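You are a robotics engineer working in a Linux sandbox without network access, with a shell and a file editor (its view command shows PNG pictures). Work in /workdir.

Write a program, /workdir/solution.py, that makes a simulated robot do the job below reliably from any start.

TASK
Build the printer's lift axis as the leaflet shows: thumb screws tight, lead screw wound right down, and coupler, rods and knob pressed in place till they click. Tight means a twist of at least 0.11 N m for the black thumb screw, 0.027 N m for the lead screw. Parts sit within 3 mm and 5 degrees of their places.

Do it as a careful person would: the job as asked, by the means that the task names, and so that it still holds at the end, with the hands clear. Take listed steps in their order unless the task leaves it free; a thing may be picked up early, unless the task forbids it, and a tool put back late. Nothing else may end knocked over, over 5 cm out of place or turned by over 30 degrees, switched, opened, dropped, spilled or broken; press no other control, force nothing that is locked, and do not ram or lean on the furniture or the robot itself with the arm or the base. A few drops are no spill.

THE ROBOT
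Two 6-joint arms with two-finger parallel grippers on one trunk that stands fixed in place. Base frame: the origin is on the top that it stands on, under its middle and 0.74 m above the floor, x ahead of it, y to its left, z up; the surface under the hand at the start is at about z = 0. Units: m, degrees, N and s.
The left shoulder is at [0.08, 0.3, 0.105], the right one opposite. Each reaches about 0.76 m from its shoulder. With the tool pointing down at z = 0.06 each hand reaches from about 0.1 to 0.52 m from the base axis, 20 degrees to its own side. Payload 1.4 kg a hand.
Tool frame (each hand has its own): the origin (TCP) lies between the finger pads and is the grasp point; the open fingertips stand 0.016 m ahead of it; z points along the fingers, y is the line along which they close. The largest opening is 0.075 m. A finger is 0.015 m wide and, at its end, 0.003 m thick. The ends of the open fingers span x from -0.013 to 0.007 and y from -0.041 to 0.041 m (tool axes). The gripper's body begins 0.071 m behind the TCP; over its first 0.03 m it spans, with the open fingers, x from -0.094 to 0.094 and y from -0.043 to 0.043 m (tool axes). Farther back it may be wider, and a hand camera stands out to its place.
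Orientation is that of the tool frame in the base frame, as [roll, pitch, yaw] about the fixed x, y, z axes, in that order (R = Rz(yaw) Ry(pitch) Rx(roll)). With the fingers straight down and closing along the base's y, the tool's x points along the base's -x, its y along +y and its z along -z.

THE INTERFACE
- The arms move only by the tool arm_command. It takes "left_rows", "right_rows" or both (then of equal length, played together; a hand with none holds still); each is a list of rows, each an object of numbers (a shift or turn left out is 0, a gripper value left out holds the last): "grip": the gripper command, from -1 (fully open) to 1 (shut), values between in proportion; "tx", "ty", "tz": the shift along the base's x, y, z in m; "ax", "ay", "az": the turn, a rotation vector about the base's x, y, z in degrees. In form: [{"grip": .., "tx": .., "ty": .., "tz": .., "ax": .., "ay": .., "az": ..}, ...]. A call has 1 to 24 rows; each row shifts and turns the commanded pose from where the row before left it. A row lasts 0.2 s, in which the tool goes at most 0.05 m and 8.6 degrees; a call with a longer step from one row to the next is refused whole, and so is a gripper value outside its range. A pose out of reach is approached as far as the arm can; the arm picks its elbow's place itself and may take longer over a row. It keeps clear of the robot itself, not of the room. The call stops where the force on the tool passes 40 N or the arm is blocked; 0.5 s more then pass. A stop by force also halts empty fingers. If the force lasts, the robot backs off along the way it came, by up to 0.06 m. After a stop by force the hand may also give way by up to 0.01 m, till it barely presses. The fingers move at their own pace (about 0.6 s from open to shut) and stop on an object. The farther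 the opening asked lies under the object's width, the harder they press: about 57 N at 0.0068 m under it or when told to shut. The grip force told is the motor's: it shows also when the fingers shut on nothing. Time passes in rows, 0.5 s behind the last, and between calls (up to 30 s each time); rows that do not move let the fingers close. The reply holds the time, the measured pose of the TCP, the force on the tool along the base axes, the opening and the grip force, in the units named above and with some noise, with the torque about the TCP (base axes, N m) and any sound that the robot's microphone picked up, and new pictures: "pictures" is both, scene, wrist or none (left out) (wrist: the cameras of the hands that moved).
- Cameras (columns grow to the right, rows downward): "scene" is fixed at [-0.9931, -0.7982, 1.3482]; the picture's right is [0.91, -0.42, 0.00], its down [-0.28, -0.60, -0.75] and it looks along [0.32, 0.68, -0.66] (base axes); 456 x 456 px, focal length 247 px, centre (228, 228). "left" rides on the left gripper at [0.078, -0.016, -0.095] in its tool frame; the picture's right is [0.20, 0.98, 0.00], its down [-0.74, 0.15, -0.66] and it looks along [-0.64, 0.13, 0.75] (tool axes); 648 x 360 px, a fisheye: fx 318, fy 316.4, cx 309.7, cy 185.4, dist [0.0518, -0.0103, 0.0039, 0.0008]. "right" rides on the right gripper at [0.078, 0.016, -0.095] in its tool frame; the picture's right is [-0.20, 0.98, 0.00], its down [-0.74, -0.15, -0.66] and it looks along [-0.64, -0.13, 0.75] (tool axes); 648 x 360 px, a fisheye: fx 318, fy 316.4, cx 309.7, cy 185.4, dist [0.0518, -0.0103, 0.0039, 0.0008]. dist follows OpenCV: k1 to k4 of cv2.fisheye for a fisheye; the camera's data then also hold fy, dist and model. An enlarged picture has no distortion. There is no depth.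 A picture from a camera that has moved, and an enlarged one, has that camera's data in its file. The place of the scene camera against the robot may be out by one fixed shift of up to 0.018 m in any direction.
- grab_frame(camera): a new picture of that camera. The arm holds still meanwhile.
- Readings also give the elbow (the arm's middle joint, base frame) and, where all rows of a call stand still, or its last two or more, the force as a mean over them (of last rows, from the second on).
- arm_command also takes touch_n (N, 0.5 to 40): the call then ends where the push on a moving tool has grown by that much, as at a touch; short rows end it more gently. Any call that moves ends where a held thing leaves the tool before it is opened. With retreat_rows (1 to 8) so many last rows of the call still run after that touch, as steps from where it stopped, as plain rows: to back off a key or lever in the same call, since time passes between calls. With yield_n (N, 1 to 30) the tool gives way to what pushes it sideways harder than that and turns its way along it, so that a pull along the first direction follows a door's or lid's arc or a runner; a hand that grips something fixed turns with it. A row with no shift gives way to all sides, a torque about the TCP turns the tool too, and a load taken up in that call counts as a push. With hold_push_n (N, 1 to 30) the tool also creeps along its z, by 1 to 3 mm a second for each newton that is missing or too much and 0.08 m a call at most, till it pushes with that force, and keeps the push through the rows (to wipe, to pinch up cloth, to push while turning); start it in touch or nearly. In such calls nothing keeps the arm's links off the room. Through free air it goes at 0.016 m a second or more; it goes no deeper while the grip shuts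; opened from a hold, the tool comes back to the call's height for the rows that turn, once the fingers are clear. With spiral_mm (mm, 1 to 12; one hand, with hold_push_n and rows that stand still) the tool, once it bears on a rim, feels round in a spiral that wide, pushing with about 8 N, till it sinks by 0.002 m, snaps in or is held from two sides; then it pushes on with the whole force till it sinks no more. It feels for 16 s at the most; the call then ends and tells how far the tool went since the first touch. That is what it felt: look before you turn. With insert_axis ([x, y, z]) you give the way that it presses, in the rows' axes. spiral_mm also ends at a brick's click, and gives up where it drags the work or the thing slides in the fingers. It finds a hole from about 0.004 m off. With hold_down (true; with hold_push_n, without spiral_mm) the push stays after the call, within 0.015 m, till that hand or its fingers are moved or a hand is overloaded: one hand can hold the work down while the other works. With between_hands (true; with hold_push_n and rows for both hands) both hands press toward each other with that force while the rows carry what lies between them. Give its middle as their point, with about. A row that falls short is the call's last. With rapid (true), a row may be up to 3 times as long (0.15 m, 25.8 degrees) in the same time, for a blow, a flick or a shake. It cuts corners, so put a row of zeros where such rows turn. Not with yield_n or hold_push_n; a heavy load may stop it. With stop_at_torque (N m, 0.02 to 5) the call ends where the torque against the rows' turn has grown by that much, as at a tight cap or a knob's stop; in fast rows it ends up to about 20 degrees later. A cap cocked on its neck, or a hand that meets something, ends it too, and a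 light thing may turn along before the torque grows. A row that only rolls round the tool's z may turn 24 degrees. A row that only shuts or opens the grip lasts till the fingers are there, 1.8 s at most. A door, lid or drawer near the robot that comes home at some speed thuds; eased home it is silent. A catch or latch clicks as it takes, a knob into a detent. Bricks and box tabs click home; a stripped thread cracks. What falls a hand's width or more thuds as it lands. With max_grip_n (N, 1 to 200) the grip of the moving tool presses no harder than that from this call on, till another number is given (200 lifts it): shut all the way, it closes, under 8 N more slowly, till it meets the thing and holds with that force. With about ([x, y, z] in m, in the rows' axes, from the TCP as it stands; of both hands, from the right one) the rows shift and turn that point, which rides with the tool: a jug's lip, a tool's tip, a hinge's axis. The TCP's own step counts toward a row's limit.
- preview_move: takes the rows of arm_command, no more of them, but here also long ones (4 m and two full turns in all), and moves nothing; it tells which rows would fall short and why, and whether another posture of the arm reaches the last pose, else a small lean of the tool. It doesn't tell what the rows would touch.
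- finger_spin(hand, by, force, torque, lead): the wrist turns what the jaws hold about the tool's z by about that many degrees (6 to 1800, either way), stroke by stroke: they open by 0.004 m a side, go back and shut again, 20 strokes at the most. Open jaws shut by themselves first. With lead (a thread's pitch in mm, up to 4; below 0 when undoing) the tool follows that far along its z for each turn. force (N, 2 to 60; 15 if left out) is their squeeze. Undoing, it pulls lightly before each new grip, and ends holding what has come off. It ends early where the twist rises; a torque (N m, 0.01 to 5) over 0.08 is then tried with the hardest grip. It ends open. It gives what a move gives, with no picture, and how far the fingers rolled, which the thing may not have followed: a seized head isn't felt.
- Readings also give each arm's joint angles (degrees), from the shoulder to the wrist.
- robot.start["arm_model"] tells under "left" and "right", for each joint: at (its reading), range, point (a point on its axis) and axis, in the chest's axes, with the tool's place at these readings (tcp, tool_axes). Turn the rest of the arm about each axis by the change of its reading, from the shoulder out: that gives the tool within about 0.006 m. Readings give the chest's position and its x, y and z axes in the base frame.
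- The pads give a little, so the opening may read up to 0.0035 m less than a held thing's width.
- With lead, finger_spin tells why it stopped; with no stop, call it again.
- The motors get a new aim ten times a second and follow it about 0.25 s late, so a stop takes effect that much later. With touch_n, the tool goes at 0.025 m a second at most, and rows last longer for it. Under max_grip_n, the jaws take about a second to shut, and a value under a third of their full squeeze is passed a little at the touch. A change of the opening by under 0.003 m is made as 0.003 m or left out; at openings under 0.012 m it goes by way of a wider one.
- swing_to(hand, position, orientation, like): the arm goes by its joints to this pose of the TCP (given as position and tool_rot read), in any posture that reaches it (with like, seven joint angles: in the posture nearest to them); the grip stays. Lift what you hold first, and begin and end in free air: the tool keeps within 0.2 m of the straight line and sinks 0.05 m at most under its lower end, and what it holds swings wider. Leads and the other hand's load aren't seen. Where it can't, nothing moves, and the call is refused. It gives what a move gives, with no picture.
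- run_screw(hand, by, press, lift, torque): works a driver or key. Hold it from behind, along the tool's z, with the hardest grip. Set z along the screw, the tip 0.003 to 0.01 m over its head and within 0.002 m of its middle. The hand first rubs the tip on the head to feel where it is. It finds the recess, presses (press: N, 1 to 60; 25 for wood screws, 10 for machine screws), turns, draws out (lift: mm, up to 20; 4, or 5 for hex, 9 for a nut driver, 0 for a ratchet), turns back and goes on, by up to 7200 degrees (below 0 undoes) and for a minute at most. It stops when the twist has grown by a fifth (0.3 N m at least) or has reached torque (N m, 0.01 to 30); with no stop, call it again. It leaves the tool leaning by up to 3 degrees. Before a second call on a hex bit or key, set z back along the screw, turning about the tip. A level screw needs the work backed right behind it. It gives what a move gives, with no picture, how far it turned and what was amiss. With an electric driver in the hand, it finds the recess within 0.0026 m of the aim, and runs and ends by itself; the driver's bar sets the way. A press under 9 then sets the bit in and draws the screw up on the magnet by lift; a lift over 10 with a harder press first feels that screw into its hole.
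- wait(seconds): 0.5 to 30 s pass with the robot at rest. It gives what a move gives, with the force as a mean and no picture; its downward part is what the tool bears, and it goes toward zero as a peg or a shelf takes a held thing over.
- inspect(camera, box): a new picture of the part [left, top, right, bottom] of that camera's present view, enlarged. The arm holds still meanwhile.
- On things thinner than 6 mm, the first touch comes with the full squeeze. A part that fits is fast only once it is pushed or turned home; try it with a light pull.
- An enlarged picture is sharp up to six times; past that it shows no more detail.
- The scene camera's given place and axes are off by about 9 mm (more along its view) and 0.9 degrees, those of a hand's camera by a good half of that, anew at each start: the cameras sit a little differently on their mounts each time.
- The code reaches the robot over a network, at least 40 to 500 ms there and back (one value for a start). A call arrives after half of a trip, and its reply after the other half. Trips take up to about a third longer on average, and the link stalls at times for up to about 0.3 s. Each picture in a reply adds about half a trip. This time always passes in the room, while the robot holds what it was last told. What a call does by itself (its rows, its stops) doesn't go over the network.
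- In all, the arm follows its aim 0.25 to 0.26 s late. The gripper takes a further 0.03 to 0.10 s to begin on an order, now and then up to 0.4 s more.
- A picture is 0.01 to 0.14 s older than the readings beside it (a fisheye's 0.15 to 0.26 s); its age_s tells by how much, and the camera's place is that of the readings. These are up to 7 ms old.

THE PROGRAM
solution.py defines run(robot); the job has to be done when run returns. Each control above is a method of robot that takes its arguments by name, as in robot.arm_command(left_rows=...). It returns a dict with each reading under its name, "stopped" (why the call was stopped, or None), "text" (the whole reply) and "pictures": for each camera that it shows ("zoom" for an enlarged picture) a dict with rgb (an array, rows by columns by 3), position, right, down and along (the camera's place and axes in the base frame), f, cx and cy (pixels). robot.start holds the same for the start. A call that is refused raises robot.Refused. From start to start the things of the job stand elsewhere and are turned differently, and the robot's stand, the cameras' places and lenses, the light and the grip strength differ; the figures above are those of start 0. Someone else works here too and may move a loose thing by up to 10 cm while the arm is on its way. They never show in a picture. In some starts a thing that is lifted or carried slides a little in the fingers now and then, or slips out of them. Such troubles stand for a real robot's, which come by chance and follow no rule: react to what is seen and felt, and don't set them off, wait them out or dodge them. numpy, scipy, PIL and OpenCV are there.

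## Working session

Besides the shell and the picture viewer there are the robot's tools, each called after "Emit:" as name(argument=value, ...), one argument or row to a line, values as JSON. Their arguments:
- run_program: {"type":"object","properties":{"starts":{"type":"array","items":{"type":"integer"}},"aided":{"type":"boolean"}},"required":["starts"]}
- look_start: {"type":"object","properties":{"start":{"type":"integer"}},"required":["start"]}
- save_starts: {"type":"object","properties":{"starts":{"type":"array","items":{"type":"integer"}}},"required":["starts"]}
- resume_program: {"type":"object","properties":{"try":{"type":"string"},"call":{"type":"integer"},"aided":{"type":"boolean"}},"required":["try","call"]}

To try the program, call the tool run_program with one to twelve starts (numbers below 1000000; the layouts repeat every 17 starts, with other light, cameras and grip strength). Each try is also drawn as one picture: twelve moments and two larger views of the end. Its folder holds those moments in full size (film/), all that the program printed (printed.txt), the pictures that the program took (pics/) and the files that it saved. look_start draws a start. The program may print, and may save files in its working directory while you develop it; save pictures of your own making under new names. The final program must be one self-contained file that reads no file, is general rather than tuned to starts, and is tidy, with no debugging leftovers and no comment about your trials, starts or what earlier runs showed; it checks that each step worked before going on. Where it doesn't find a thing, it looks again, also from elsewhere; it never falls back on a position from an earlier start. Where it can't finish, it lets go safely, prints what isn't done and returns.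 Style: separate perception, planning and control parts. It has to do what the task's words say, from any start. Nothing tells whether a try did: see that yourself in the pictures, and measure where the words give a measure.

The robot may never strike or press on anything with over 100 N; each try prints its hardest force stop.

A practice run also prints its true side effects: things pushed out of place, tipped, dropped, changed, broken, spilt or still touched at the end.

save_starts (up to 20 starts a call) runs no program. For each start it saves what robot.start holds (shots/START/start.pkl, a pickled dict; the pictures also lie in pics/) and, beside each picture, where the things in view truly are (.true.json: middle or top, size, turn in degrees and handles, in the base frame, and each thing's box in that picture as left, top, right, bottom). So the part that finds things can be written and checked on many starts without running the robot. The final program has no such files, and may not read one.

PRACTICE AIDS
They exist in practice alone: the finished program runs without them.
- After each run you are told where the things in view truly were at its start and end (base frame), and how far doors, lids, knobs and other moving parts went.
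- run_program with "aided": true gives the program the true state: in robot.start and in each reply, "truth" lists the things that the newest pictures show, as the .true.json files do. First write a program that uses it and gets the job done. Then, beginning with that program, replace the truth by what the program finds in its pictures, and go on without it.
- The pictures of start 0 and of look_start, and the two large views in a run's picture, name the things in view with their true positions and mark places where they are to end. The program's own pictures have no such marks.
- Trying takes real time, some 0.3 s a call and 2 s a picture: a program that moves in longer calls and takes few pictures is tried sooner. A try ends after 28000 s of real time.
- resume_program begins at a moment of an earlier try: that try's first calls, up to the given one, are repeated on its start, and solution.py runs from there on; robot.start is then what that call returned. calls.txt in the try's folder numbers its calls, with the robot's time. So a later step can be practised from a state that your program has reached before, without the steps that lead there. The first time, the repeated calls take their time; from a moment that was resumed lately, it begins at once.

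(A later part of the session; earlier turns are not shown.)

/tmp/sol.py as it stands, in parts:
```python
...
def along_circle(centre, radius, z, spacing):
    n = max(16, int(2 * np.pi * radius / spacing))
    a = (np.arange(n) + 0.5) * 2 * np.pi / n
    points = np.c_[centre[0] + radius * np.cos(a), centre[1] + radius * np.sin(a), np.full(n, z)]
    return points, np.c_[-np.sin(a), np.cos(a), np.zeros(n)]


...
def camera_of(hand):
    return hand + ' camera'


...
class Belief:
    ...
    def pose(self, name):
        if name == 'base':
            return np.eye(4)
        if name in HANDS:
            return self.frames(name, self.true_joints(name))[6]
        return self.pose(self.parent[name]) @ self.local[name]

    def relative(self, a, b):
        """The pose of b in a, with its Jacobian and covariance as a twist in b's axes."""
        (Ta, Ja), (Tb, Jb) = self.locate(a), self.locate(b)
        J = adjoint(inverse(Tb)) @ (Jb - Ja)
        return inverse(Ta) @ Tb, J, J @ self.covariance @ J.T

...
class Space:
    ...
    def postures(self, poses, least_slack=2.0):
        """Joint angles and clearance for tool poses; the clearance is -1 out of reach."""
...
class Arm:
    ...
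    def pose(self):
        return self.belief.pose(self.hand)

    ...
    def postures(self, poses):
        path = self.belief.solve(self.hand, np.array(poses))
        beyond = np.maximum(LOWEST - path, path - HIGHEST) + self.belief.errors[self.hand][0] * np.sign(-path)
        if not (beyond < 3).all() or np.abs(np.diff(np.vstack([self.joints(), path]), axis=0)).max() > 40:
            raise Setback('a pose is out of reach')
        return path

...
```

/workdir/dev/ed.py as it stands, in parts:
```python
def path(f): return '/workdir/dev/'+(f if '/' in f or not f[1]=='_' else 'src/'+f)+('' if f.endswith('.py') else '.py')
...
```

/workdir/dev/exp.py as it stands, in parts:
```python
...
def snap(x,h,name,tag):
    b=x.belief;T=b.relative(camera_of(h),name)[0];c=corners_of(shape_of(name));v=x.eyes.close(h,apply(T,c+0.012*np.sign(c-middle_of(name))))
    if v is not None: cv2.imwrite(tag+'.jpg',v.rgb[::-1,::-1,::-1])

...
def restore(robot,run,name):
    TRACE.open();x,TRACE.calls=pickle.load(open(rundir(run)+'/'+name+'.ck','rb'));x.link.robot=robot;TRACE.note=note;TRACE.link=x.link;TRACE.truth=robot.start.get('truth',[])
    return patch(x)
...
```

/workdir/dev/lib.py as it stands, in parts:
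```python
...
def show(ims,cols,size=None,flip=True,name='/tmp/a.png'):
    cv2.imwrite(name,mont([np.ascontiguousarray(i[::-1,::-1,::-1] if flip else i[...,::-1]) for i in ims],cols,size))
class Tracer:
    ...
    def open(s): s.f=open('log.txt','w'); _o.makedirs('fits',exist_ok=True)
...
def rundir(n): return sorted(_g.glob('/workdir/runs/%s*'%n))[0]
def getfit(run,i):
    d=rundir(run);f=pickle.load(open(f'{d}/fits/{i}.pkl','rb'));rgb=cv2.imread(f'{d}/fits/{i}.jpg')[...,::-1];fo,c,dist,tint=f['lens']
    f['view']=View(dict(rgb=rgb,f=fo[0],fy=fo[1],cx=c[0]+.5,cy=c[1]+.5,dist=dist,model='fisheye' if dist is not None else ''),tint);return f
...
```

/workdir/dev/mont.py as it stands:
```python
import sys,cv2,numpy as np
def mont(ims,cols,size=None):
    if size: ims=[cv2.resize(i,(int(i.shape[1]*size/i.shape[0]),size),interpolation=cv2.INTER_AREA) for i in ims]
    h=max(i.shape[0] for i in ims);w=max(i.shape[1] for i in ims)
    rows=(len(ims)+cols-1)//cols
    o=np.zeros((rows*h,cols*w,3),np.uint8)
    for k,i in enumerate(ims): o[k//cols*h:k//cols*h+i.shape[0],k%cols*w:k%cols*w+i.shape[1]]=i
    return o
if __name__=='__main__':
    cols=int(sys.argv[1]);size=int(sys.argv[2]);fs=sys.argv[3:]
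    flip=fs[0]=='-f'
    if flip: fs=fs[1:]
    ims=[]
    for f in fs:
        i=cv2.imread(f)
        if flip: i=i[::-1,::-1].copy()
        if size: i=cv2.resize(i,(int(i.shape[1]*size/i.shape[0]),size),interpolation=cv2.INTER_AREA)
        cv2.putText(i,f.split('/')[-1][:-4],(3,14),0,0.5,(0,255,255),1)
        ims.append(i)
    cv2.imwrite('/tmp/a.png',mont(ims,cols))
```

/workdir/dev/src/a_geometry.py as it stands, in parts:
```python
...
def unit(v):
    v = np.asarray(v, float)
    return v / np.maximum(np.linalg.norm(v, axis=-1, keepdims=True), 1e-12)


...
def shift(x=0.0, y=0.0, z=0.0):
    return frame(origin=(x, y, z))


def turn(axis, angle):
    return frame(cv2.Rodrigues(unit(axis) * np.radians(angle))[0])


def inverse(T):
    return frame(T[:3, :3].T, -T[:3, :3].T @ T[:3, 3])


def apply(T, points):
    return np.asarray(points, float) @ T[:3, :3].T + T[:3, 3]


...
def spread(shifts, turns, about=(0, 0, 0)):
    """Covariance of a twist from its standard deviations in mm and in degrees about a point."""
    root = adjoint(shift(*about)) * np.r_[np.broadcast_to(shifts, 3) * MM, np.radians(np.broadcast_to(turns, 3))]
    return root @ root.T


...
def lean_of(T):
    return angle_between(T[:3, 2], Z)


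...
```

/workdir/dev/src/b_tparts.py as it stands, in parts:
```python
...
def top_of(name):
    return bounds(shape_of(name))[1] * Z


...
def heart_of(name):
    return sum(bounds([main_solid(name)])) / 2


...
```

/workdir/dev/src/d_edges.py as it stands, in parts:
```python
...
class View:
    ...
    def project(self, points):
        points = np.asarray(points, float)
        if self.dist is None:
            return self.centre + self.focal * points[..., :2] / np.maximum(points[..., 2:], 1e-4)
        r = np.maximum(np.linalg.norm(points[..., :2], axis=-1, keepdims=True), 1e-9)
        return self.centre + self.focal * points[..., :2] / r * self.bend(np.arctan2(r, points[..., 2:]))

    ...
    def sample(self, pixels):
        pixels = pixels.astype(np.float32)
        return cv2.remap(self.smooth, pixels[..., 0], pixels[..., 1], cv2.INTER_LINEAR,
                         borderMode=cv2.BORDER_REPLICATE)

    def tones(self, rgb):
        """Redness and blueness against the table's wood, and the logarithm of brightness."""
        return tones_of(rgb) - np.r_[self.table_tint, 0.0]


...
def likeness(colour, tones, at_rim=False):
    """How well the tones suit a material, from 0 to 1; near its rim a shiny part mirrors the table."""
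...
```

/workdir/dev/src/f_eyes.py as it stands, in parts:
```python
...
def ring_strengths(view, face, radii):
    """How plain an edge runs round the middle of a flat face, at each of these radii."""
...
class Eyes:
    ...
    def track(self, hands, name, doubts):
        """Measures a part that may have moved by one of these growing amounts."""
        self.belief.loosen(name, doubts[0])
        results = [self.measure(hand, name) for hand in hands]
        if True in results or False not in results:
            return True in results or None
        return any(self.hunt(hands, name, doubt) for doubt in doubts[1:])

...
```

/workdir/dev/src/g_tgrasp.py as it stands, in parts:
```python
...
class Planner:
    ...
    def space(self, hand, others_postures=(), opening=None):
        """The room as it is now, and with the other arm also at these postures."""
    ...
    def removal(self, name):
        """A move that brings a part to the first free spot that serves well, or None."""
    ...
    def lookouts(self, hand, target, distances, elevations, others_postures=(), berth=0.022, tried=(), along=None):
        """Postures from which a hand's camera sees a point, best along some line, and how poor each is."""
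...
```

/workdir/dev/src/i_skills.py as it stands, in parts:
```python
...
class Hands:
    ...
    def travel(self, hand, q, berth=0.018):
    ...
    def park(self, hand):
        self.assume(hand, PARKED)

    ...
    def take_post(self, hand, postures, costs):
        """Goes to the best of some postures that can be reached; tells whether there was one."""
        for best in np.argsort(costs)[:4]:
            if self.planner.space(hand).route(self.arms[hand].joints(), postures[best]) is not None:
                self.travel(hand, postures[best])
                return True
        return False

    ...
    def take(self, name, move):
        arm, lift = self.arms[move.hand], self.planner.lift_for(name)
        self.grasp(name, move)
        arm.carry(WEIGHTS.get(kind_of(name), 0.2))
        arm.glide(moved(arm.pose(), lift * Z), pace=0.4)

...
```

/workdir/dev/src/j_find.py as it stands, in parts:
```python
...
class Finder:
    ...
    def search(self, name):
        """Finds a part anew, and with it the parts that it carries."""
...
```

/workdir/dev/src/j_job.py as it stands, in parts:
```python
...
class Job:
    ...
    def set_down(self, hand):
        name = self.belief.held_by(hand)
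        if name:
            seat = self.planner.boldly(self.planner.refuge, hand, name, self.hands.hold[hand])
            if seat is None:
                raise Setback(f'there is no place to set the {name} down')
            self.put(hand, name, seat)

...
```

```bash
cd /workdir/dev; cat src/b_shapes.py; sed -n 1,30p src/b_tparts.py; sed -n '/^def symmetry_of/,/^def resting_poses/p' src/b_tparts.py
```

```text
# ======================================================================================
# Models of the parts
# ======================================================================================

class Solid:
    """A convex upright prism or cylinder; its sizes are given in mm."""

    def __init__(self, outline, z0, z1, colour, holes=(), under=(), bevel=0.4):
        self.circle = np.array(outline, float) * MM if np.ndim(outline) == 1 else None
        self.outline = self.polygon(outline)
        self.holes = [(self.polygon(h), np.ndim(h) == 1, on_top) for on_top, these in ((True, holes), (False, under))
                      for h in these]
        self.z0, self.z1, self.bevel = z0 * MM, z1 * MM, bevel * MM
        self.colour = colour
        sides = np.roll(self.outline, -1, 0) - self.outline
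        self.outward = unit(np.c_[sides[:, 1], -sides[:, 0], np.zeros(len(sides))])
        self.normals = np.vstack([self.outward, Z, -Z])
        self.offsets = np.r_[(self.outward[:, :2] * self.outline).sum(1), self.z1, -self.z0]

    @staticmethod
    def polygon(outline):
        if np.ndim(outline) == 2:
            return np.array(outline, float) * MM
        a = np.linspace(0, 2 * np.pi, 28, endpoint=False)
        return (np.array(outline[:2]) + outline[2] * np.c_[np.cos(a), np.sin(a)]) * MM

    def cast(self, eye, rays):
        """Distance along each ray to the solid (inf for a miss) and the face that is hit."""
        return cast_convex(self.normals, self.offsets, eye, rays)

    def in_hole(self, points, faces):
        inside = np.zeros(len(points), bool)
        for hole, _, on_top in self.holes:
            sides = np.roll(hole, -1, 0) - hole
            d = points[:, None, :2] - hole
            inside |= (sides[:, 0] * d[..., 1] - sides[:, 1] * d[..., 0] > 0).all(1) & (
                faces == len(self.normals) - 1 - on_top)
        return inside

    def edges(self, eye, spacing):
        """Points and tangents on the edges that face the eye; at a slant the far end of steel is lost in what it mirrors."""
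        found = []
        top, bottom, cut = eye[2] > self.z1, eye[2] < self.z0, self.bevel / 2
        for z, seen in ((self.z1 - cut, top), (self.z0 + cut, bottom)):
            if self.circle is not None:
                p, t = along_circle(self.circle[:2], self.circle[2] - cut, z, spacing)
            else:
                p, t = along_polygon(self.outline, z, spacing)
                p -= cut * np.cross(t, Z)
            keep = seen | ((np.cross(t, Z) * (eye - p)).sum(1) > 0)
            if self.colour == 'steel' and not seen:
                keep &= np.abs(unit(eye - p)[:, 2]) < 0.75
            found.append((p[keep], t[keep]))
        if self.circle is not None:
            to_eye = eye[:2] - self.circle[:2]
            half = np.arccos(min(1.0, self.circle[2] / max(norm(to_eye), 1e-6)))
            a = np.arctan2(to_eye[1], to_eye[0]) + np.array([-half, half])
            corners = self.circle[:2] + self.circle[2] * np.c_[np.cos(a), np.sin(a)]
        else:
            facing = self.outward @ eye > self.offsets[:-2]
            corners = self.outline[facing != np.roll(facing, 1)]
        found += [along_line(np.r_[c, self.z0], np.r_[c, self.z1], spacing) for c in corners]
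        for hole, is_round, on_top in self.holes:
            if top if on_top else bottom:
                z, centre = self.z1 - cut if on_top else self.z0 + cut, hole.mean(0)
                found.append(along_circle(centre, norm(hole[0] - centre), z, spacing) if is_round
                             else along_polygon(hole, z, spacing))
        return np.vstack([f[0] for f in found]), np.vstack([f[1] for f in found])


class Hull:
    """A convex body, given by its corners, that hides things from the camera."""

    def __init__(self, corners, colour):
        planes = np.unique(ConvexHull(corners).equations.round(7), axis=0)
        self.normals, self.offsets = planes[:, :3], -planes[:, 3]
        self.colour, self.holes = colour, ()

    def cast(self, eye, rays):
        return cast_convex(self.normals, self.offsets, eye, rays)


def cast_convex(normals, offsets, eye, rays):
    slope = rays @ normals.T
    t = (offsets - normals @ eye) / np.where(np.abs(slope) < 1e-9, 1e-9, slope)
    entering = np.where(slope < 0, t, -np.inf)
    enter, leave = entering.max(1), np.where(slope >= 0, t, np.inf).min(1)
    return np.where((enter < leave) & (enter > 0), enter, np.inf), entering.argmax(1)


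def along_line(a, b, spacing):
    n = max(1, int(round(norm(b - a) / spacing)))
    return a + np.outer((np.arange(n) + 0.5) / n, b - a), np.tile(unit(b - a), (n, 1))


def along_polygon(corners, z, spacing):
    lines = [along_line(np.r_[a, z], np.r_[b, z], spacing)
             for a, b in zip(corners, np.roll(corners, -1, 0))]
    return np.vstack([line[0] for line in lines]), np.vstack([line[1] for line in lines])


def along_circle(centre, radius, z, spacing):
    n = max(16, int(2 * np.pi * radius / spacing))
    a = (np.arange(n) + 0.5) * 2 * np.pi / n
    points = np.c_[centre[0] + radius * np.cos(a), centre[1] + radius * np.sin(a), np.full(n, z)]
    return points, np.c_[-np.sin(a), np.cos(a), np.zeros(n)]


def octagon(length, width, corner):
    a, b, c = length / 2, width / 2, corner
    return [(a, c - b), (a, b - c), (a - c, b), (c - a, b),
            (-a, b - c), (-a, c - b), (c - a, -b), (a - c, -b)]


def disc(diameter, x=0.0, y=0.0):
    return (x, y, diameter / 2)


def bar(colour, z0, z1, holes=()):
    return Solid(octagon(116, 34, 8), z0, z1, colour, holes=holes, bevel=0.7)


POST_Y, ROD_X = 31.0, 42.0
RIPPLE, THREAD_END = 2 * MM, 94.5 * MM
SHAPES = {
    'foot': [Solid(octagon(150, 86, 6), 2, 8, 'dark', bevel=0.7),
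             Solid(octagon(116, 54.2, 8), 8, 28, 'teal', bevel=0.7,
                   holes=[octagon(42.7, 42.7, 3.5), disc(10.1, ROD_X), disc(10.1, -ROD_X)]),
             *(Solid(disc(14, 0, y), 8, 45.4, 'teal', holes=[disc(5.6, 0, y)], bevel=0.7) for y in (POST_Y, -POST_Y))],
    'motor': [Solid(octagon(42, 42, 4), 0, 8.5, 'alloy'), Solid(octagon(41.8, 41.8, 6), 8.5, 29.6, 'dark'),
              Solid(octagon(42, 42, 4), 29.6, 38, 'alloy',
                    holes=[disc(3, x, y) for x in (-15.5, 15.5) for y in (-15.5, 15.5)]),
              Solid(disc(22.3), 38, 40, 'alloy'), Solid(disc(5), 40, 60, 'steel')],
    'strap': [Solid(octagon(78, 34, 7), 0, 8.2, 'orange', bevel=0.7,
                    holes=[disc(22.4), disc(5.2, POST_Y), disc(5.2, -POST_Y)])],
    'screw': [Solid(disc(4.8), 0, 16, 'steel'), Solid(disc(9.8), 16, 21, 'dark'), Solid(disc(16.4), 21, 32, 'dark')],
    'coupler': [Solid(disc(19), 0, 25, 'blue', bevel=0.8, holes=[disc(8.8)], under=[disc(5.6)])],
    'rod': [Solid(disc(10), 0, 159, 'steel', bevel=0.1), Solid(disc(10.05), 159, 167.8, 'dark', bevel=0.1),
            Solid(disc(9.95), 167.8, 168.8, 'steel', bevel=0.1), Solid(disc(7.6), 168.8, 170, 'steel', bevel=0.1)],
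    'sleeve': [Solid(disc(20), 0, 60, 'white', holes=[disc(11.8)], under=[disc(11.8)])],
    'carriage': [bar('orange', 0, 16, [disc(14.9, ROD_X), disc(14.9, -ROD_X)]),
                 Solid(disc(21.5), 16, 20.2, 'gold', holes=[disc(10.3)])],
    'bushing': [Solid(disc(14.8), 0, 15, 'gold'), Solid(disc(21), 15, 24, 'gold', holes=[disc(11.7)])],
    'lead screw': [Solid(disc(8), 0, 135, 'steel')],
    'top block': [bar('teal', 0, 18), Solid(disc(22), 18, 19, 'steel', holes=[disc(8.5)])],
    'knob': [Solid(disc(25.2), 0, 17, 'red', under=[disc(9)])],
def symmetry_of(name):
    """How many turns about its upright axis leave a part the same; 0 for a round one."""
    return SYMMETRY.get(kind_of(name), 0)


def roughness_of(name):
    """How far a part's outline strays from its model; knurled ones stray more."""
    return (0.4 if kind_of(name) in ('screw', 'knob') else 0.2) * MM


def top_of(name):
    return bounds(shape_of(name))[1] * Z


def is_long(name):
    return top_of(name)[2] > 0.1


def end_for_end(name):
    return shift(*top_of(name)) @ turn(Y, 180)


def main_solid(name):
    return max(shape_of(name), key=lambda solid: np.prod(np.subtract(*bounds([solid])[::-1])))


def heart_of(name):
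    return sum(bounds([main_solid(name)])) / 2


def reach_of(name):
    return float(np.linalg.norm(corners_of(shape_of(name)) - heart_of(name), axis=1).max())


def is_lying(pose):
    return 30 < lean_of(pose) < 150


def can_roll(name, pose):
    return is_lying(pose) and not symmetry_of(name)


def is_upside_down(name, pose):
    """Whether a round part stands on its head."""
    return not symmetry_of(name) and lean_of(pose) > 150


def yaws_of(name, rest, step_):
    """Turns about the vertical, so many degrees apart, that tell a part's poses in one way of resting apart."""
    if is_lying(rest):
        return np.arange(0, 360, step_)
    return np.arange(0, 360 / symmetry_of(name), step_) if symmetry_of(name) else np.zeros(1)


TUMBLES = {'motor': [(Y, 90)], 'strap': [(X, 90)], 'carriage': [(X, 90), (Y, 180)], 'top block': [(X, 90), (Y, 180)]}


def laid_down(name, T):
    """A part turned as T is, with its lowest corner on the table and its heart over the origin."""
    return moved(T, -np.r_[apply(T, heart_of(name))[:2], apply(T, corners_of(shape_of(name)))[:, 2].min()])


def resting_poses(name):
```

```bash
cd /workdir/dev; sed -n 1,238p src/d_edges.py
```

```text
# ======================================================================================
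# Perception
# ======================================================================================

class View:
    """A picture with its lens; points are given in the camera's own axes."""

    def __init__(self, picture, table_tint):
        self.rgb = np.ascontiguousarray(picture['rgb'])
        self.height, self.width = self.rgb.shape[:2]
        self.focal = np.array([picture['f'], picture.get('fy', picture['f'])], float)
        self.centre = np.array([picture['cx'], picture['cy']], float) - 0.5
        self.dist = picture.get('dist') if picture.get('model') == 'fisheye' else None
        self.table_tint = table_tint
        self.smooth = cv2.GaussianBlur(self.rgb.astype(np.float32), (0, 0), 0.8)

    def bend(self, angle):
        k, a2 = self.dist, angle * angle
        return angle * (1 + a2 * (k[0] + a2 * (k[1] + a2 * (k[2] + a2 * k[3]))))

    def project(self, points):
        points = np.asarray(points, float)
        if self.dist is None:
            return self.centre + self.focal * points[..., :2] / np.maximum(points[..., 2:], 1e-4)
        r = np.maximum(np.linalg.norm(points[..., :2], axis=-1, keepdims=True), 1e-9)
        return self.centre + self.focal * points[..., :2] / r * self.bend(np.arctan2(r, points[..., 2:]))

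    def rays(self, pixels):
        xy = (np.asarray(pixels, float) - self.centre) / self.focal
        if self.dist is None:
            return unit(np.concatenate([xy, np.ones_like(xy[..., :1])], -1))
        r = np.maximum(np.linalg.norm(xy, axis=-1, keepdims=True), 1e-9)
        angle = r.copy()
        for _ in range(6):
            angle = angle * r / self.bend(angle)
        return np.concatenate([xy / r * np.sin(angle), np.cos(angle)], -1)

    def holds(self, pixels, border=3):
        return ((pixels >= border) & (pixels < np.array([self.width, self.height]) - 1 - border)).all(-1)

    def sample(self, pixels):
        pixels = pixels.astype(np.float32)
        return cv2.remap(self.smooth, pixels[..., 0], pixels[..., 1], cv2.INTER_LINEAR,
                         borderMode=cv2.BORDER_REPLICATE)

    def tones(self, rgb):
        """Redness and blueness against the table's wood, and the logarithm of brightness."""
        return tones_of(rgb) - np.r_[self.table_tint, 0.0]


def tones_of(rgb):
    log = np.log(np.asarray(rgb, np.float32) + 4)
    return np.stack([log[..., 0] - log[..., 1], log[..., 2] - log[..., 1], log.mean(-1)], -1)


def step(value, width):
    return 0.5 + 0.5 * np.tanh(value / width)


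def likeness(colour, tones, at_rim=False):
    """How well the tones suit a material, from 0 to 1; near its rim a shiny part mirrors the table."""
    red, blue = tones[..., 0], tones[..., 1]
    if colour == 'teal':
        return step(-0.42 - red, 0.12) * step(0.72 - blue, 0.1)
    if colour in ('orange', 'red'):
        return step(red - 0.36, 0.12)
    if colour == 'blue':
        return step(blue - (0.2 if at_rim else 0.62), 0.15)
    if colour == 'gold':
        return step(-0.25 - blue, 0.12) * step(0.4 - red, 0.1)
    if colour in ('dark', 'slate', 'white', 'alloy'):
        return step(red + 0.42, 0.1) * step(0.25 - red, 0.1) * step(blue + 0.2, 0.1) * step(0.7 - blue, 0.1)
    return np.ones(red.shape, np.float32)


VIVID = ('teal', 'orange', 'red', 'blue', 'gold')


class Outline:
    """Samples on a model's visible edges, with the material on either side of each and the side that is outside."""

    def __init__(self, points, tangents, before, after, outside, weight):
        self.points, self.tangents, self.outside, self.weight = points, tangents, outside, weight
        self.before, self.after = before, after

    def select(self, keep):
        return Outline(*(values[keep] for values in (self.points, self.tangents, self.before, self.after, self.outside, self.weight)))


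def trace(bodies, rays):
    """Distance, material and face normal that each ray from the camera meets first."""
    depth, normal = np.full(len(rays), np.inf), np.zeros((len(rays), 3))
    material = np.full(len(rays), '', dtype='U8')
    for solids, T in bodies:
        eye, local = inverse(T)[:3, 3], rays @ T[:3, :3]
        for solid in solids:
            t, face = solid.cast(eye, local)
            near = t < depth
            if near.any():
                depth[near], material[near] = t[near], solid.colour
                normal[near] = solid.normals[face[near]] @ T[:3, :3].T
                if solid.holes:
                    flat = np.flatnonzero(near & (face >= len(solid.normals) - 2))
                    material[flat[solid.in_hole(eye + t[flat, None] * local[flat], face[flat])]] = 'hole'
    return depth, material, normal


def visible_outline(solids, T, spacing, others=(), screens=()):
    """The edges of a part at T. Others are known bodies; nothing in front of screens counts."""
    eye = inverse(T)[:3, 3]
    points, tangents = [], []
    for solid in solids:
        p, t = solid.edges(eye, spacing)
        distance = np.linalg.norm(p - eye, axis=1)
        seen = np.ones(len(p), bool)
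        for other in solids:
            if other is not solid:
                seen &= other.cast(eye, unit(p - eye))[0] > distance - 0.9 * MM
        points.append(p[seen])
        tangents.append(t[seen])
    points, tangents = np.vstack(points), np.vstack(tangents)
    P = apply(T, points)
    distance = np.linalg.norm(P, axis=1)
    across = unit(np.cross(P, tangents @ T[:3, :3].T)) * 0.7 * MM
    seen = np.ones(len(P), bool)
    for side in (-1, 1):
        rays = unit(P + side * across)
        seen &= trace(others, rays)[0] > distance - 3 * MM
        seen &= trace(screens, unit(P + 2 * side * across))[0] > distance + 4 * MM
    d0, before, n0 = trace([(solids, T), *others], unit(P - across))
    d1, after, n1 = trace([(solids, T), *others], unit(P + across))
    drop = np.minimum(d1, 9) - np.minimum(d0, 9)
    crease = before == after
    seen &= ~(crease & (((n0 * n1).sum(1) > 0.8) | (before == '') | (before == 'hole')))
    weight = np.where(crease, 0.35, np.where((before == 'hole') | (after == 'hole'), 0.5, 1.0))
    mirrored = ((before == 'gold') & (after == 'orange')) | ((before == 'orange') & (after == 'gold'))
    weight[mirrored] = 0.15
    return Outline(points, tangents, before, after, np.sign(drop) * (np.abs(drop) > 0.004), weight).select(seen)


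def edge_scores(view, outline, pixels, normals, reach):
    """For each sample, how much each place along its normal looks like its edge."""
    pitch = max(1.0, reach / 24)
    offsets = np.arange(-int(reach / pitch) - 3, int(reach / pitch) + 4) * pitch
    lines = pixels[:, None] + offsets[:, None] * normals[:, None]
    along = normals[:, None, ::-1] * [-2.0, 2.0]
    rgb = (view.sample(lines) + view.sample(lines + along) + view.sample(lines - along)) / 3
    log = np.log(rgb + 25)
    slope = np.sqrt(((log[:, 4:-2] - log[:, 2:-4]) ** 2).mean(-1))
    tones = view.tones(rgb)
    before, after = tones[:, :-6], tones[:, 6:]
    gate = np.ones(slope.shape, np.float32)
    for own, other, inner, outer in ((outline.before, outline.after, before, after),
                                     (outline.after, outline.before, after, before)):
        for colour in set(own) - {'', 'hole'}:
            rows = own == colour
            gate[rows] *= 0.04 + 0.96 * likeness(colour, inner[rows], at_rim=True)
            rows = rows & (other != colour) & (other != 'hole')
            contrast = inner[rows] - outer[rows]
            if colour in VIVID:
                gate[rows] *= 1 - 0.9 * likeness(colour, outer[rows])
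            elif colour in ('dark', 'slate'):
                plain = ~np.isin(other[rows], (*VIVID, 'dark'))[:, None]
                gate[rows] *= np.where(plain, 0.03 + 0.97 * step(-0.1 - contrast[..., 2], 0.1), 1)
            elif colour in ('white', 'alloy'):
                bare = (other[rows] == '')[:, None]
                gate[rows] *= np.where(bare, 0.25 + 0.75 * step(contrast[..., 1] - 0.03, 0.04), 1)
    peak = np.zeros(slope.shape, bool)
    peak[:, 1:-1] = (slope[:, 1:-1] >= slope[:, :-2]) & (slope[:, 1:-1] > slope[:, 2:])
    bend = np.ones_like(slope)
    bend[:, 1:-1] = np.maximum(2 * slope[:, 1:-1] - slope[:, :-2] - slope[:, 2:], 1e-6)
    places = np.tile(offsets[3:-3], (len(slope), 1))
    places[:, 1:-1] += pitch * np.clip((slope[:, 2:] - slope[:, :-2]) / (2 * bend[:, 1:-1]), -0.5, 0.5)
    score = peak * gate * slope ** 2 / (slope ** 2 + 0.06 ** 2) * np.minimum(1, 0.5 + 2 * slope)
    return places, score * view.holds(lines[:, 3:-3], 1), pitch


def edge_motion(view, outline, T):
    """Pixels and normals of the samples, and how a twist of the part and a swelling of its outline move them along these."""
    P = apply(T, outline.points)
    pixels = view.project(P)
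    gradient = np.stack([(view.project(P + 1e-5 * e) - pixels) / 1e-5 for e in np.eye(3)], -1)
    across = unit(np.cross(P, outline.tangents @ T[:3, :3].T))
    direction = np.einsum('nij,nj->ni', gradient, outline.tangents @ T[:3, :3].T)
    normals = unit(direction[:, ::-1] * [-1, 1])
    normals *= np.sign(np.einsum('ni,nij,nj->n', normals, gradient, across))[:, None]
    g = np.einsum('ni,nij->nj', normals, gradient) @ T[:3, :3]
    usable = view.holds(pixels) & (P[:, 2] > 0.02) & (np.linalg.norm(direction, axis=1) * P[:, 2] > 0.15 * view.focal[0])
    return pixels, normals, np.c_[g, np.cross(outline.points, g), outline.outside * np.linalg.norm(g, axis=1)], usable


class Fit:
    """A part's pose in the camera, the information on its twist, and the share of edges found."""

    def __init__(self, pose, information, support, samples):
        self.pose, self.information, self.support, self.samples = pose, information, support, samples

    def merit(self):
        return self.support * self.samples / (self.samples + 15)


def fit_edges(view, outline_at, guess, covariance, roughness=0.2 * MM):
    """Moves a model from its guessed pose until its edges lie on those of the picture."""
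    T, rng, covariance = guess, np.random.default_rng(0), np.pad(covariance, (0, 1))
    covariance[6, 6] = (0.6 * roughness) ** 2
    prior = np.linalg.inv(covariance)
    failed = Fit(guess, np.zeros((6, 6)), 0.0, 0)
    reach = None
    for _ in range(6):
        outline = outline_at(T)
        pixels, normals, J, usable = edge_motion(view, outline, T)
        if usable.sum() < 12:
            return failed
        outline, pixels, normals, J = outline.select(usable), pixels[usable], normals[usable], J[usable]
        scale = view.focal[0] / norm(apply(T, outline.points.mean(0)))
        fine = max(0.6, roughness * scale)
        first = reach is None
        if first:
            reach = float(np.clip(2.5 * np.sqrt(((J @ covariance) * J).sum(1)).mean(), 5 * fine, 150))
        last = not first and reach <= 5 * fine
        places, score, pitch = edge_scores(view, outline, pixels, normals, reach)
        offset = np.r_[to_twist(inverse(guess) @ T), 0.0]
        blur = max(fine, reach / 10)
        starts = [np.zeros(7)]
        if first:
            starts += best_twists(score, pitch, outline.weight, J, covariance, blur, rng)
        results = [settle(places, score, outline.weight, J, prior, offset, d,
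                          (2 * blur, blur, blur, max(fine, blur / 2)), fine) for d in starts]
        d, _, information, support = max(results, key=lambda r: r[1])
        T = T @ from_twist(d)
        if last:
            break
        reach = max(5 * fine, reach / 3)
    information -= np.outer(information[6], information[6]) / (information[6, 6] + prior[6, 6])
    return Fit(T, information[:6, :6], support, len(J))
```

```bash
cd /workdir/dev; cat > t1.py <<'E'
from exp import *
import glob,re
def fits(run,name,good=True):
    out=[]
    for l in open(rundir(run)+'/log.txt'):
        m=re.search(r'fit#(\d+) (\w+) (.*?) sup ([\d.]+) n (\d+)',l)
        if m and m[3]==name and ('BAD' not in l or not good): out.append((int(m[1]),float(m[4]),int(m[5])))
    return out
def rect(f,z,w,h,k=5):
    xs,ys=np.meshgrid(np.arange(-w,w,1/k),np.arange(-h,h,1/k));P=np.stack([xs*MM,ys*MM,np.full(xs.shape,z*MM)],-1)
    return f['view'].sample(f['view'].project(apply(f['pose'],P))).clip(0,255).astype(np.uint8)
if __name__=='__main__':
    ims=[]
    for run in ('060_start125','060_start122','060_start124'):
        F=fits(run,'top block');print(run,F[:8])
        f=getfit(run,F[1][0]);ims.append(cv2.resize(rect(f,19,20,20,10),(400,400)))
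    for run in ('060_start125','060_start122','060_start124'):
        F=fits(run,'knob');print(run,F[:8])
        f=getfit(run,F[1][0]);ims.append(rect(f,17,20,20,10))
    for i in (312,332,346):
        f=getfit('060_start120',i);print(i,f['name'],inverse(f['pose'])[:3,3])
        if f['name']=='top block': ims.append(cv2.resize(rect(f,18,60,60,4),(400,400)))
    show(ims,3,flip=False)
E
python3 t1.py
```

```text
060_start125 [(43, 0.76, 220), (277, 0.79, 186), (278, 0.78, 186), (281, 0.65, 152), (284, 0.7, 144), (285, 0.7, 144), (286, 0.7, 144), (287, 0.72, 143)]
060_start122 [(38, 0.83, 208), (295, 0.99, 144), (296, 1.0, 144), (301, 0.84, 104), (302, 0.63, 156), (303, 0.96, 113), (304, 0.63, 208)]
060_start124 [(44, 0.85, 187), (253, 1.0, 197), (254, 0.87, 191), (259, 0.67, 93), (260, 0.6, 127), (261, 0.91, 185), (262, 0.75, 210)]
060_start125 [(32, 0.98, 145), (289, 1.0, 148), (290, 1.0, 147), (292, 0.72, 96), (293, 0.98, 147), (294, 0.97, 147), (295, 0.94, 147), (296, 0.95, 147)]
060_start122 [(30, 0.98, 145), (305, 0.98, 148), (306, 0.99, 147), (310, 0.91, 91), (311, 1.0, 69), (312, 0.94, 148), (313, 0.95, 149)]
060_start124 [(36, 0.95, 145), (275, 0.93, 145), (276, 0.99, 148), (277, 0.98, 147), (280, 0.65, 90), (281, 0.98, 66), (282, 0.65, 91), (283, 0.98, 65)]
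312 top block [ 0.2051 -0.0227  0.0637]
332 top block [ 0.1785 -0.1041  0.0654]
346 rod 1 [0.1041 0.2207 0.2784]
```

View /tmp/a.png

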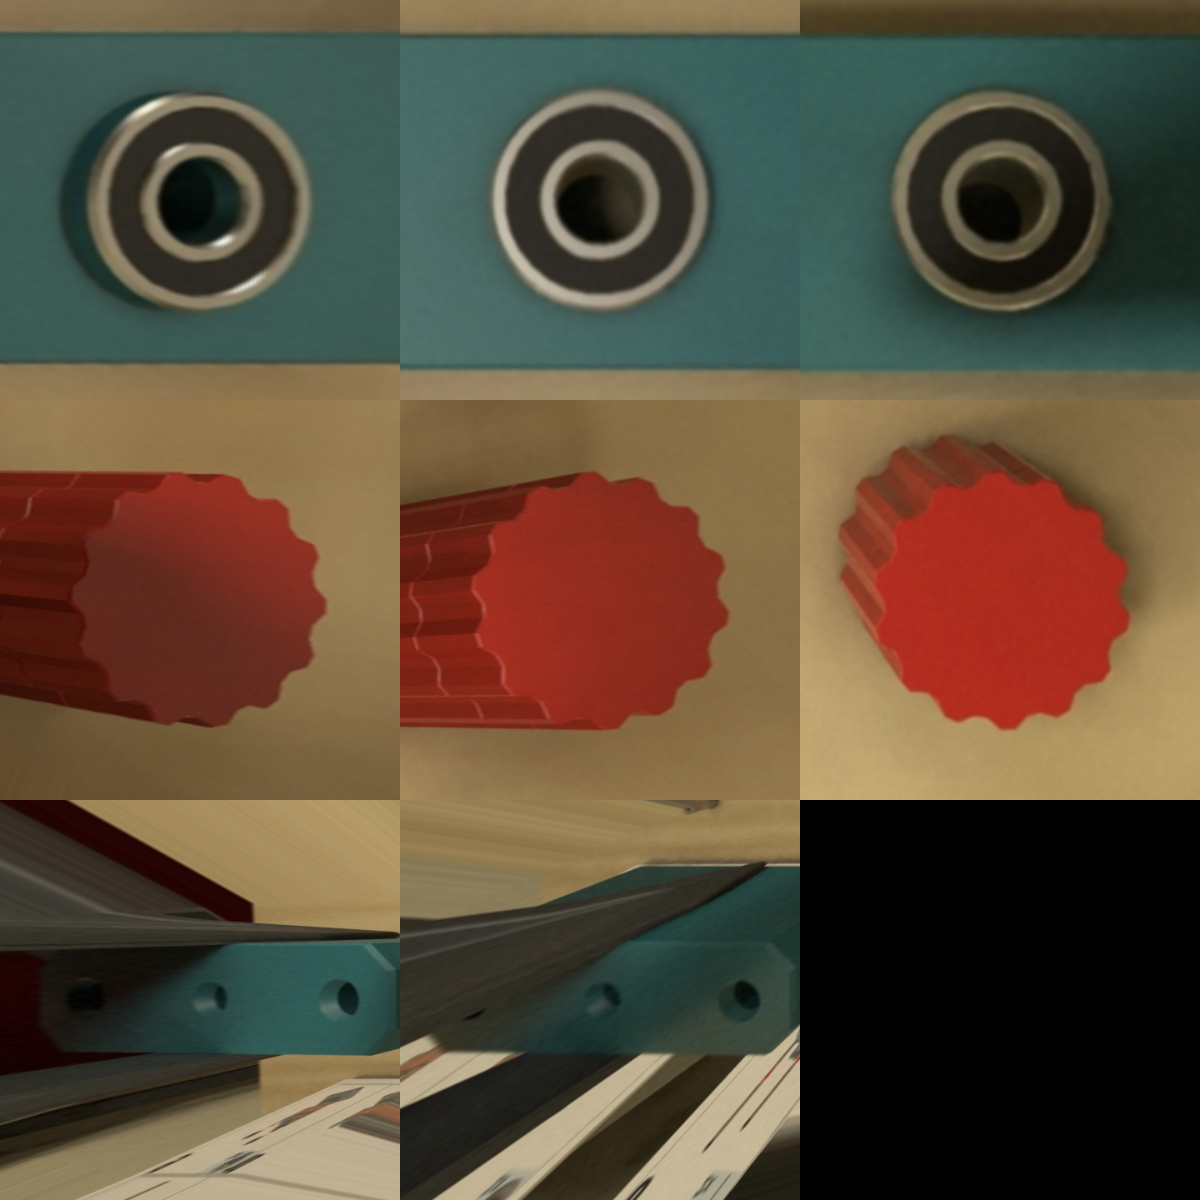

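```bash
cd /workdir/dev; cat > t2.py <<'E'
from t1 import *
import os
R=[os.path.basename(d) for d in sorted(glob.glob('/workdir/runs/0[3-6]*')) if os.path.exists(d+'/log.txt') and os.path.exists(d+'/fits')]
tb=[];kn=[];ims=[]
for run in R:
    for name in ('top block','knob'):
        for i,sup,n in fits(run,name)[:12]:
            try: f=getfit(run,i)
            except Exception: continue
            eye=inverse(f['pose'])[:3,3];face=f['pose']@shift(z=top_of(name)[2]*(eye[2]>0));sl=abs(unit(inverse(face)[:3,3])[2])
            W=f['cam']@f['pose'];base=apply(W,heart_of(name))[2]<0.025
            if sl<0.25: continue
            v=f['view']
            if name=='knob':
                r=ring_strengths(v,face,np.array([4.2,4.8,5.4])*MM);kn.append((run,i,base,eye[2]>0,sl,*r))
                if eye[2]<0 and len(ims)<8: ims.append(rect(f,0,16,16,8))
            else:
                seal=apply(face,along_circle((0,0),7.7*MM,0,1)[0]);tb.append((run,i,base,eye[2]>0,sl,likeness('teal',v.tones(v.sample(v.project(seal)))).mean()))
t=[x for x in tb if x[2]]
print('top block on table',len(t),'top seen: teal',np.percentile([x[5] for x in t if x[3]],[50,90,99,100]))
print([(x[0],x[1],round(x[4],2),round(x[5],2)) for x in tb if not x[3]][:20])
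print([(x[0],x[1],round(x[4],2),round(x[5],2)) for x in t if x[3] and x[5]>0.3][:20])
k=[x for x in kn if x[2] and x[3]];print('knob top',len(k),np.percentile([max(x[5:]) for x in k],[50,90,99,100]))
print([(x[0],x[1],x[2],round(x[4],2),np.round(x[5:],2).tolist()) for x in kn if not x[3] or max(x[5:])>0.08][:20])
if ims: show(ims,4,flip=False)
E
python3 t2.py 2>&1 | sed 's/np.float..//g; s/np.True_/T/g; s/np.False_/F/g'
```

```text
top block on table 116 top seen: teal [0.0042 0.0069 0.0082 0.0093]
[('060_start120', 291, (0.81), (0.01)), ('060_start120', 292, (0.99), (0.01)), ('060_start120', 293, (0.99), (0.01)), ('060_start120', 294, (0.98), (0.0)), ('060_start120', 295, (0.98), (0.0)), ('060_start120', 296, (0.98), (0.0)), ('060_start120', 297, (0.98), (0.0)), ('060_start120', 302, (0.31), (0.01))]
[]
knob top 122 [0.0417 0.0698 0.1057 0.1113]
[('044_start10', 286, F, (0.43), [0.07999999821186066, 0.07999999821186066, 0.07999999821186066]), ('044_start5', 236, T, (0.56), [0.10000000149011612, 0.10999999940395355, 0.10999999940395355]), ('044_start5', 237, T, (0.47), [0.10000000149011612, 0.10999999940395355, 0.07999999821186066]), ('044_start5', 240, F, (0.4), [0.10000000149011612, 0.09000000357627869, 0.10000000149011612]), ('044_start5', 242, F, (0.58), [0.07999999821186066, 0.07999999821186066, 0.07999999821186066]), ('046_start1', 279, T, (0.69), [0.09000000357627869, 0.07999999821186066, 0.07999999821186066]), ('046_start1', 280, T, (0.6), [0.07999999821186066, 0.10000000149011612, 0.10000000149011612]), ('046_start1', 284, F, (0.53), [0.09000000357627869, 0.10000000149011612, 0.10999999940395355]), ('046_start1', 286, F, (0.68), [0.07999999821186066, 0.07999999821186066, 0.07999999821186066]), ('047_start0', 404, F, (0.28), [0.11999999731779099, 0.10999999940395355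, 0.11999999731779099]), ('047_start0', 408, F, (0.28), [0.14000000059604645, 0.12999999523162842, 0.11999999731779099]), ('047_start0', 410, F, (0.28), [0.14000000059604645, 0.11999999731779099, 0.11999999731779099]), ('047_start0', 412, F, (0.28), [0.14000000059604645, 0.11999999731779099, 0.11999999731779099]), ('056_start17', 415, F, (0.27), [0.09000000357627869, 0.09000000357627869, 0.09000000357627869]), ('060_start124', 281, F, (0.26), [0.07999999821186066, 0.09000000357627869, 0.07999999821186066]), ('060_start124', 285, F, (0.26), [0.05999999865889549, 0.07000000029802322, 0.07999999821186066]), ('060_start125', 294, F, (0.56), [0.10000000149011612, 0.10000000149011612, 0.10000000149011612]), ('060_start125', 295, F, (0.47), [0.07999999821186066, 0.09000000357627869, 0.10000000149011612]), ('060_start125', 296, F, (0.54), [0.09000000357627869, 0.10000000149011612, 0.10000000149011612]), ('060_start126', 307, F, (0.44), [0.14000000059604645, 0.14000000059604645, 0.11999999731779099])]
```

```bash
cd /workdir/dev; cat > t2.py <<'E'
from t1 import *
import os
R=[os.path.basename(d) for d in sorted(glob.glob('/workdir/runs/0[3-6]*')) if os.path.exists(d+'/log.txt') and os.path.exists(d+'/fits')]
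tb=[];ims=[];name='carriage'
for run in R:
    for i,sup,n in fits(run,name)[:10]:
        try: f=getfit(run,i)
        except Exception: continue
        eye=inverse(f['pose'])[:3,3];face=f['pose']@shift(z=top_of(name)[2]*(eye[2]>0));sl=abs(unit(inverse(face)[:3,3])[2])
        W=f['cam']@f['pose'];base=apply(W,heart_of(name))[2]<0.025
        v=f['view']
        seal=apply(face,along_circle((0,0),7.7*MM,0,1)[0]);x=float(likeness('orange',v.tones(v.sample(v.project(seal)))).mean())
        if eye[2]<0 and sl>0.08 and len(ims)<6: ims.append(rect(f,0,60,20,4));print('under',run,i,round(sl,2),round(x,2))
        if sl>0.25 and eye[2]>0 and base: tb.append((round(x,2),run,i,round(float(sl),2)))
print(len(tb),np.percentile([t[0] for t in tb],[50,90,99,100]),sorted(tb)[-4:])
if ims: show(ims,2,flip=False)
E
python3 t2.py 2>&1 | sed 's/np.float..//g'
```

```text
157 [0.04  0.05  0.154 0.28 ] [(0.09, '054_start15', 6, 0.62), (0.11, '060_start125', 209, 0.81), (0.21, '054_start15', 7, 0.53), (0.28, '060_start125', 210, 0.78)]
```

```bash
cd /workdir/dev; ls ../runs/060_start125/*.ck | head -8 | xargs -n1 basename | tr '\n' ' '; grep STEP ../runs/060_start125/log.txt | head -7 | cut -c1-60
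cat > /workdir/solution.py <<'E'
import sys; sys.path.insert(0,'/workdir/dev')
from exp import *
import lib
@guarded
def run(robot):
    import glob
    ck_=sorted(glob.glob('/workdir/runs/060_start125/*.ck'))[-1]
    x=restore(robot,'060_start125',CK);b=x.belief
    for name in ('knob','carriage'):
        m=x.planner.removal(name);x.hands.take(name,m);h=m.hand;s=SIDE[h]
        for tilt in (85,70):
            P=[shift(xx,0.08*s,0.22)@turn(Z,-s*a)@turn(Y,-tilt)@DOWN for xx in (0.3,0.36) for a in (60,45,75)]
            q,g=x.planner.space(h).postures(np.array(P),3)
            if (g>0.02).any(): break
        x.hands.park(OTHER[h]);x.hands.travel(h,q[np.argmax(g)])
        T=b.pose(name);print(name,lean_of(T))
        o=OTHER[h];q,c=x.planner.lookouts(o,T[:3,3],(0.2,0.26,0.32),(-10,5,20,35),along=T[:3,2])
        eye=(b.forward(o,q) if hasattr(b,'forward') else None)
        x.hands.take_post(o,q,c)
        x.eyes.track([o],name,[spread(2,2)]);snap(x,o,name,name)
        print(inverse(b.relative(camera_of(o),name)[0])[:3,3])
        x.hands.park(o);x.set_down(h)
E
CK=$(grep "STEP fit the motor" ../runs/060_start125/log.txt | sed 's/\[\([0-9]*\) .*/\1/'); sed -i "s/CK)/'$(printf %04d $CK)')/" ../solution.py; echo $CK
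```

```text
0000.ck 0089.ck 0129.ck 0131.ck 0161.ck 0197.ck 0254.ck 0321.ck [0 0] STEP survey the table cpu 1 rss 111 
[89 152] STEP catch what rolls from the stand cpu 24 rss 445
[89 152] STEP find the loose parts cpu 24 rss 445 foot [0.18
[129 228] STEP catch what rolls cpu 44 rss 498 foot [0.184, 
[129 228] STEP turn the foot into reach cpu 44 rss 498 foot 
[131 233] STEP fit the motor cpu 44 rss 498 foot [0.184, -0.
[161 279] STEP fit the strap cpu 46 rss 498 foot [0.184, -0.
131
```

Emit:
resume_program(
  try="060_start125",
  call=131,
  aided=true,
)

```text
start 125: the program ran to its end; ended at 348 s after 59 calls; force stops 0; side effects: none; picture: runs/061_start125/film.png
truly, at the start (base frame, m): axis foot middle [0.184, -0.09, 0.023], turned -54.0 degrees; lift motor middle [0.296, 0.273, 0.03], turned 99.0 degrees; motor strap middle [0.245, 0.173, 0.004], turned -118.0 degrees; brass bushing middle [0.336, 0.169, 0.012], turned 111.0 degrees; stop sleeve middle [0.406, 0.104, 0.03], turned -149.0 degrees; brass bushing middle [0.241, 0.078, 0.012], turned 96.0 degrees; lift carriage middle [0.279, -0.312, 0.01], turned -80.0 degrees; top block middle [0.333, -0.078, 0.009], turned 45.0 degrees; black thumb screw middle [0.517, -0.299, 0.009], turned 153.0 degrees; guide rod middle [0.412, -0.136, 0.09], turned 90.0 degrees; black thumb screw middle [0.424, -0.344, 0.009], turned 10.0 degrees; guide rod middle [0.412, -0.178, 0.09], turned 90.0 degrees; shaft coupler middle [0.303, 0.078, 0.01], turned -147.0 degrees; lead screw middle [0.412, -0.22, 0.073], turned 90.0 degrees; jog knob middle [0.413, 0.221, 0.009], turned 113.0 degrees; filament drive wheel middle [0.38, 0.372, 0.009], turned 90.0 degrees
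truly, at the end (base frame, m): axis foot middle [0.184, -0.09, 0.023], turned -54.0 degrees; lift motor middle [0.296, 0.273, 0.03], turned 99.0 degrees; motor strap middle [0.245, 0.173, 0.004], turned -118.0 degrees; stop sleeve middle [0.168, 0.119, 0.03], turned 20.0 degrees; brass bushing middle [0.336, 0.169, 0.012], turned 111.0 degrees; stop sleeve middle [0.406, 0.104, 0.03], turned -149.0 degrees; brass bushing middle [0.241, 0.078, 0.012], turned 96.0 degrees; lift carriage middle [0.291, -0.227, 0.01], turned 91.0 degrees; top block middle [0.333, -0.078, 0.009], turned 45.0 degrees; black thumb screw middle [0.591, -0.152, 0.008], turned 153.0 degrees; guide rod middle [0.412, -0.136, 0.09], turned 90.0 degrees; black thumb screw middle [0.424, -0.344, 0.009], turned 10.0 degrees; guide rod middle [0.412, -0.178, 0.09], turned 90.0 degrees; shaft coupler middle [0.303, 0.078, 0.01], turned -147.0 degrees; lead screw middle [0.412, -0.22, 0.073], turned 90.0 degrees; jog knob middle [0.175, 0.063, 0.009], turned -111.0 degrees
knob 85.09647440360754
[ 0.0256  0.0003 -0.1983]
carriage 84.31957070727304
[-0.0246  0.0013 -0.2003]
```

```bash
cd /workdir/dev; python3 -c "
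import cv2,numpy as np
a=[cv2.imread('../runs/061_start125/%s.jpg'%n) for n in('knob','carriage')]
cv2.imwrite('/tmp/a.png',np.hstack([cv2.resize(i,(int(i.shape[1]*400/i.shape[0]),400)) for i in a]))"; grep "fit#" ../runs/061_start125/log.txt | cut -c1-120; grep -n "roll\|screw [12]" ../runs/060_start125/log.txt | head -24 | cut -c1-150
```

```text
[134 237] fit#0 left knob sup 0.98 n 146 surprise 0.3  [ 0.3 -0.2  0.1 -0.  -0.   0. ]
[136 239] fit#1 left knob sup 0.99 n 146 surprise 0.7  [ 0.6 -0.   0.1 -0.  -0.   0. ]
[145 264] fit#2 right knob sup 0.86 n 131 surprise 1.5  [ 1.6  1.6 -0.6 -0.3 -2.8 -0.1]
[151 279] fit#3 left knob sup 1.00 n 85 surprise 1.8  [-0.5 -0.9 -0.2  0.3  2.3  0. ]
[152 279] fit#4 left knob sup 0.99 n 85 surprise 0.6  [-0.7 -0.1  0.7  0.2  1.1 -0. ]
[152 279] fit#5 left knob sup 1.00 n 86 surprise 0.2  [ 0.3  0.1 -0.4  0.1  0.  -0. ]
[152 279] fit#6 left knob sup 1.00 n 87 surprise 0.4  [ 0.4  0.  -0.6 -0.1  0.2  0. ]
[161 291] fit#7 right carriage sup 0.95 n 220 surprise 1.2  [ 1.  -1.   0.1 -0.   0.1  0.1]
[163 293] fit#8 right carriage sup 0.94 n 220 surprise 0.7  [-0.3  0.3  0.2  0.   0.1 -0.1]
[175 322] fit#9 left carriage sup 1.00 n 69 surprise 1.9  [ 2.1 -1.6  2.6  0.3 -2.3 -0.1]
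[181 337] fit#10 right carriage sup 0.95 n 186 surprise 2.8  [-1.3  1.2 -1.4 -1.1  2.4  0.1]
[182 337] fit#11 right carriage sup 0.94 n 186 surprise 0.1  [-0.1 -0.   0.1 -0.1  0.1 -0. ]
[182 337] fit#12 right carriage sup 0.94 n 186 surprise 0.0  [-0.   0.   0.1 -0.   0.   0. ]
[182 337] fit#13 right carriage sup 0.94 n 186 surprise 0.1  [-0.1 -0.   0.1 -0.1  0.  -0. ]
23:[70 121] roll name=stand way=None took=[]
29:[72 124] fit#23 right screw 1 sup 0.13 n 102 surprise 1.9 BAD [-0.2 -0.3  0.9  1.1 -0.5  0. ]
30:[72 124] fit#24 right screw 2 sup 0.18 n 102 surprise 2.0 BAD [-0.3 -0.2  1.   0.8 -0.9  0. ]
31:[75 130] identify name=screw 1 merits=[(0.82, 90, -172), (0.82, 90, -172), (0.82, 90, -172), (0.81, 90, -172)]
32:[75 130] fit#25 right screw 1 sup 0.91 n 142 surprise 1.6  [-0.4 -6.1  7.2 -0.2  0.3 -0. ]
33:[77 135] fit#26 right screw 1 sup 0.91 n 142 surprise 0.2  [-0.2  0.3  0.3  0.1  0.   0. ]
34:[79 139] fit#27 right screw 1 sup 0.92 n 142 surprise 0.1  [-0.1  0.2  0.2  0.1  0.   0. ]
35:[79 139] roll name=screw 1 way=[[-0.1448 -0.1283  0.    ]] took=[3.4]
36:[83 145] identify name=screw 2 merits=[(0.05, 75, -154), (0.04, 90, 151), (0.02, 90, 85), (0.02, 90, 24)]
37:[85 145] identify name=screw 2 merits=[(0.89, 90, 63), (0.8, 90, -117), (0.8, 75, 72), (0.8, 75, 64)]
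38:[85 145] fit#28 right screw 2 sup 0.98 n 161 surprise 1.8  [ 1.5 -0.1 -9.3 -0.  -0.1  0.1]
39:[87 148] fit#29 right screw 2 sup 0.98 n 161 surprise 0.2  [-0.2  0.1 -0.9  0.   0.  -0. ]
40:[89 152] fit#30 right screw 2 sup 0.98 n 161 surprise 0.1  [-0.1 -0.1 -0.3 -0.   0.  -0. ]
41:[89 152] roll name=screw 2 way=[[-0.0157 -0.1923  0.    ]] took=[3.3]
42:[89 152] STEP catch what rolls from the stand cpu 24 rss 445 foot [0.184, -0.09] -54 | 
46:[94 162] roll name=motor way=None took=[]
49:[97 167] roll name=knob way=None took=[]
52:[100 172] roll name=strap way=None took=[]
55:[102 175] roll name=bushing 2 way=None took=[]
58:[104 179] roll name=sleeve 1 way=None took=[]
61:[106 182] roll name=sleeve 2 way=None took=[]
64:[108 185] roll name=bushing 1 way=None took=[]
69:[114 197] roll name=coupler way=[[ 0.1131 -0.127   0.    ]] took=[3.4]
76:[125 220] roll name=top block way=None took=[]
```

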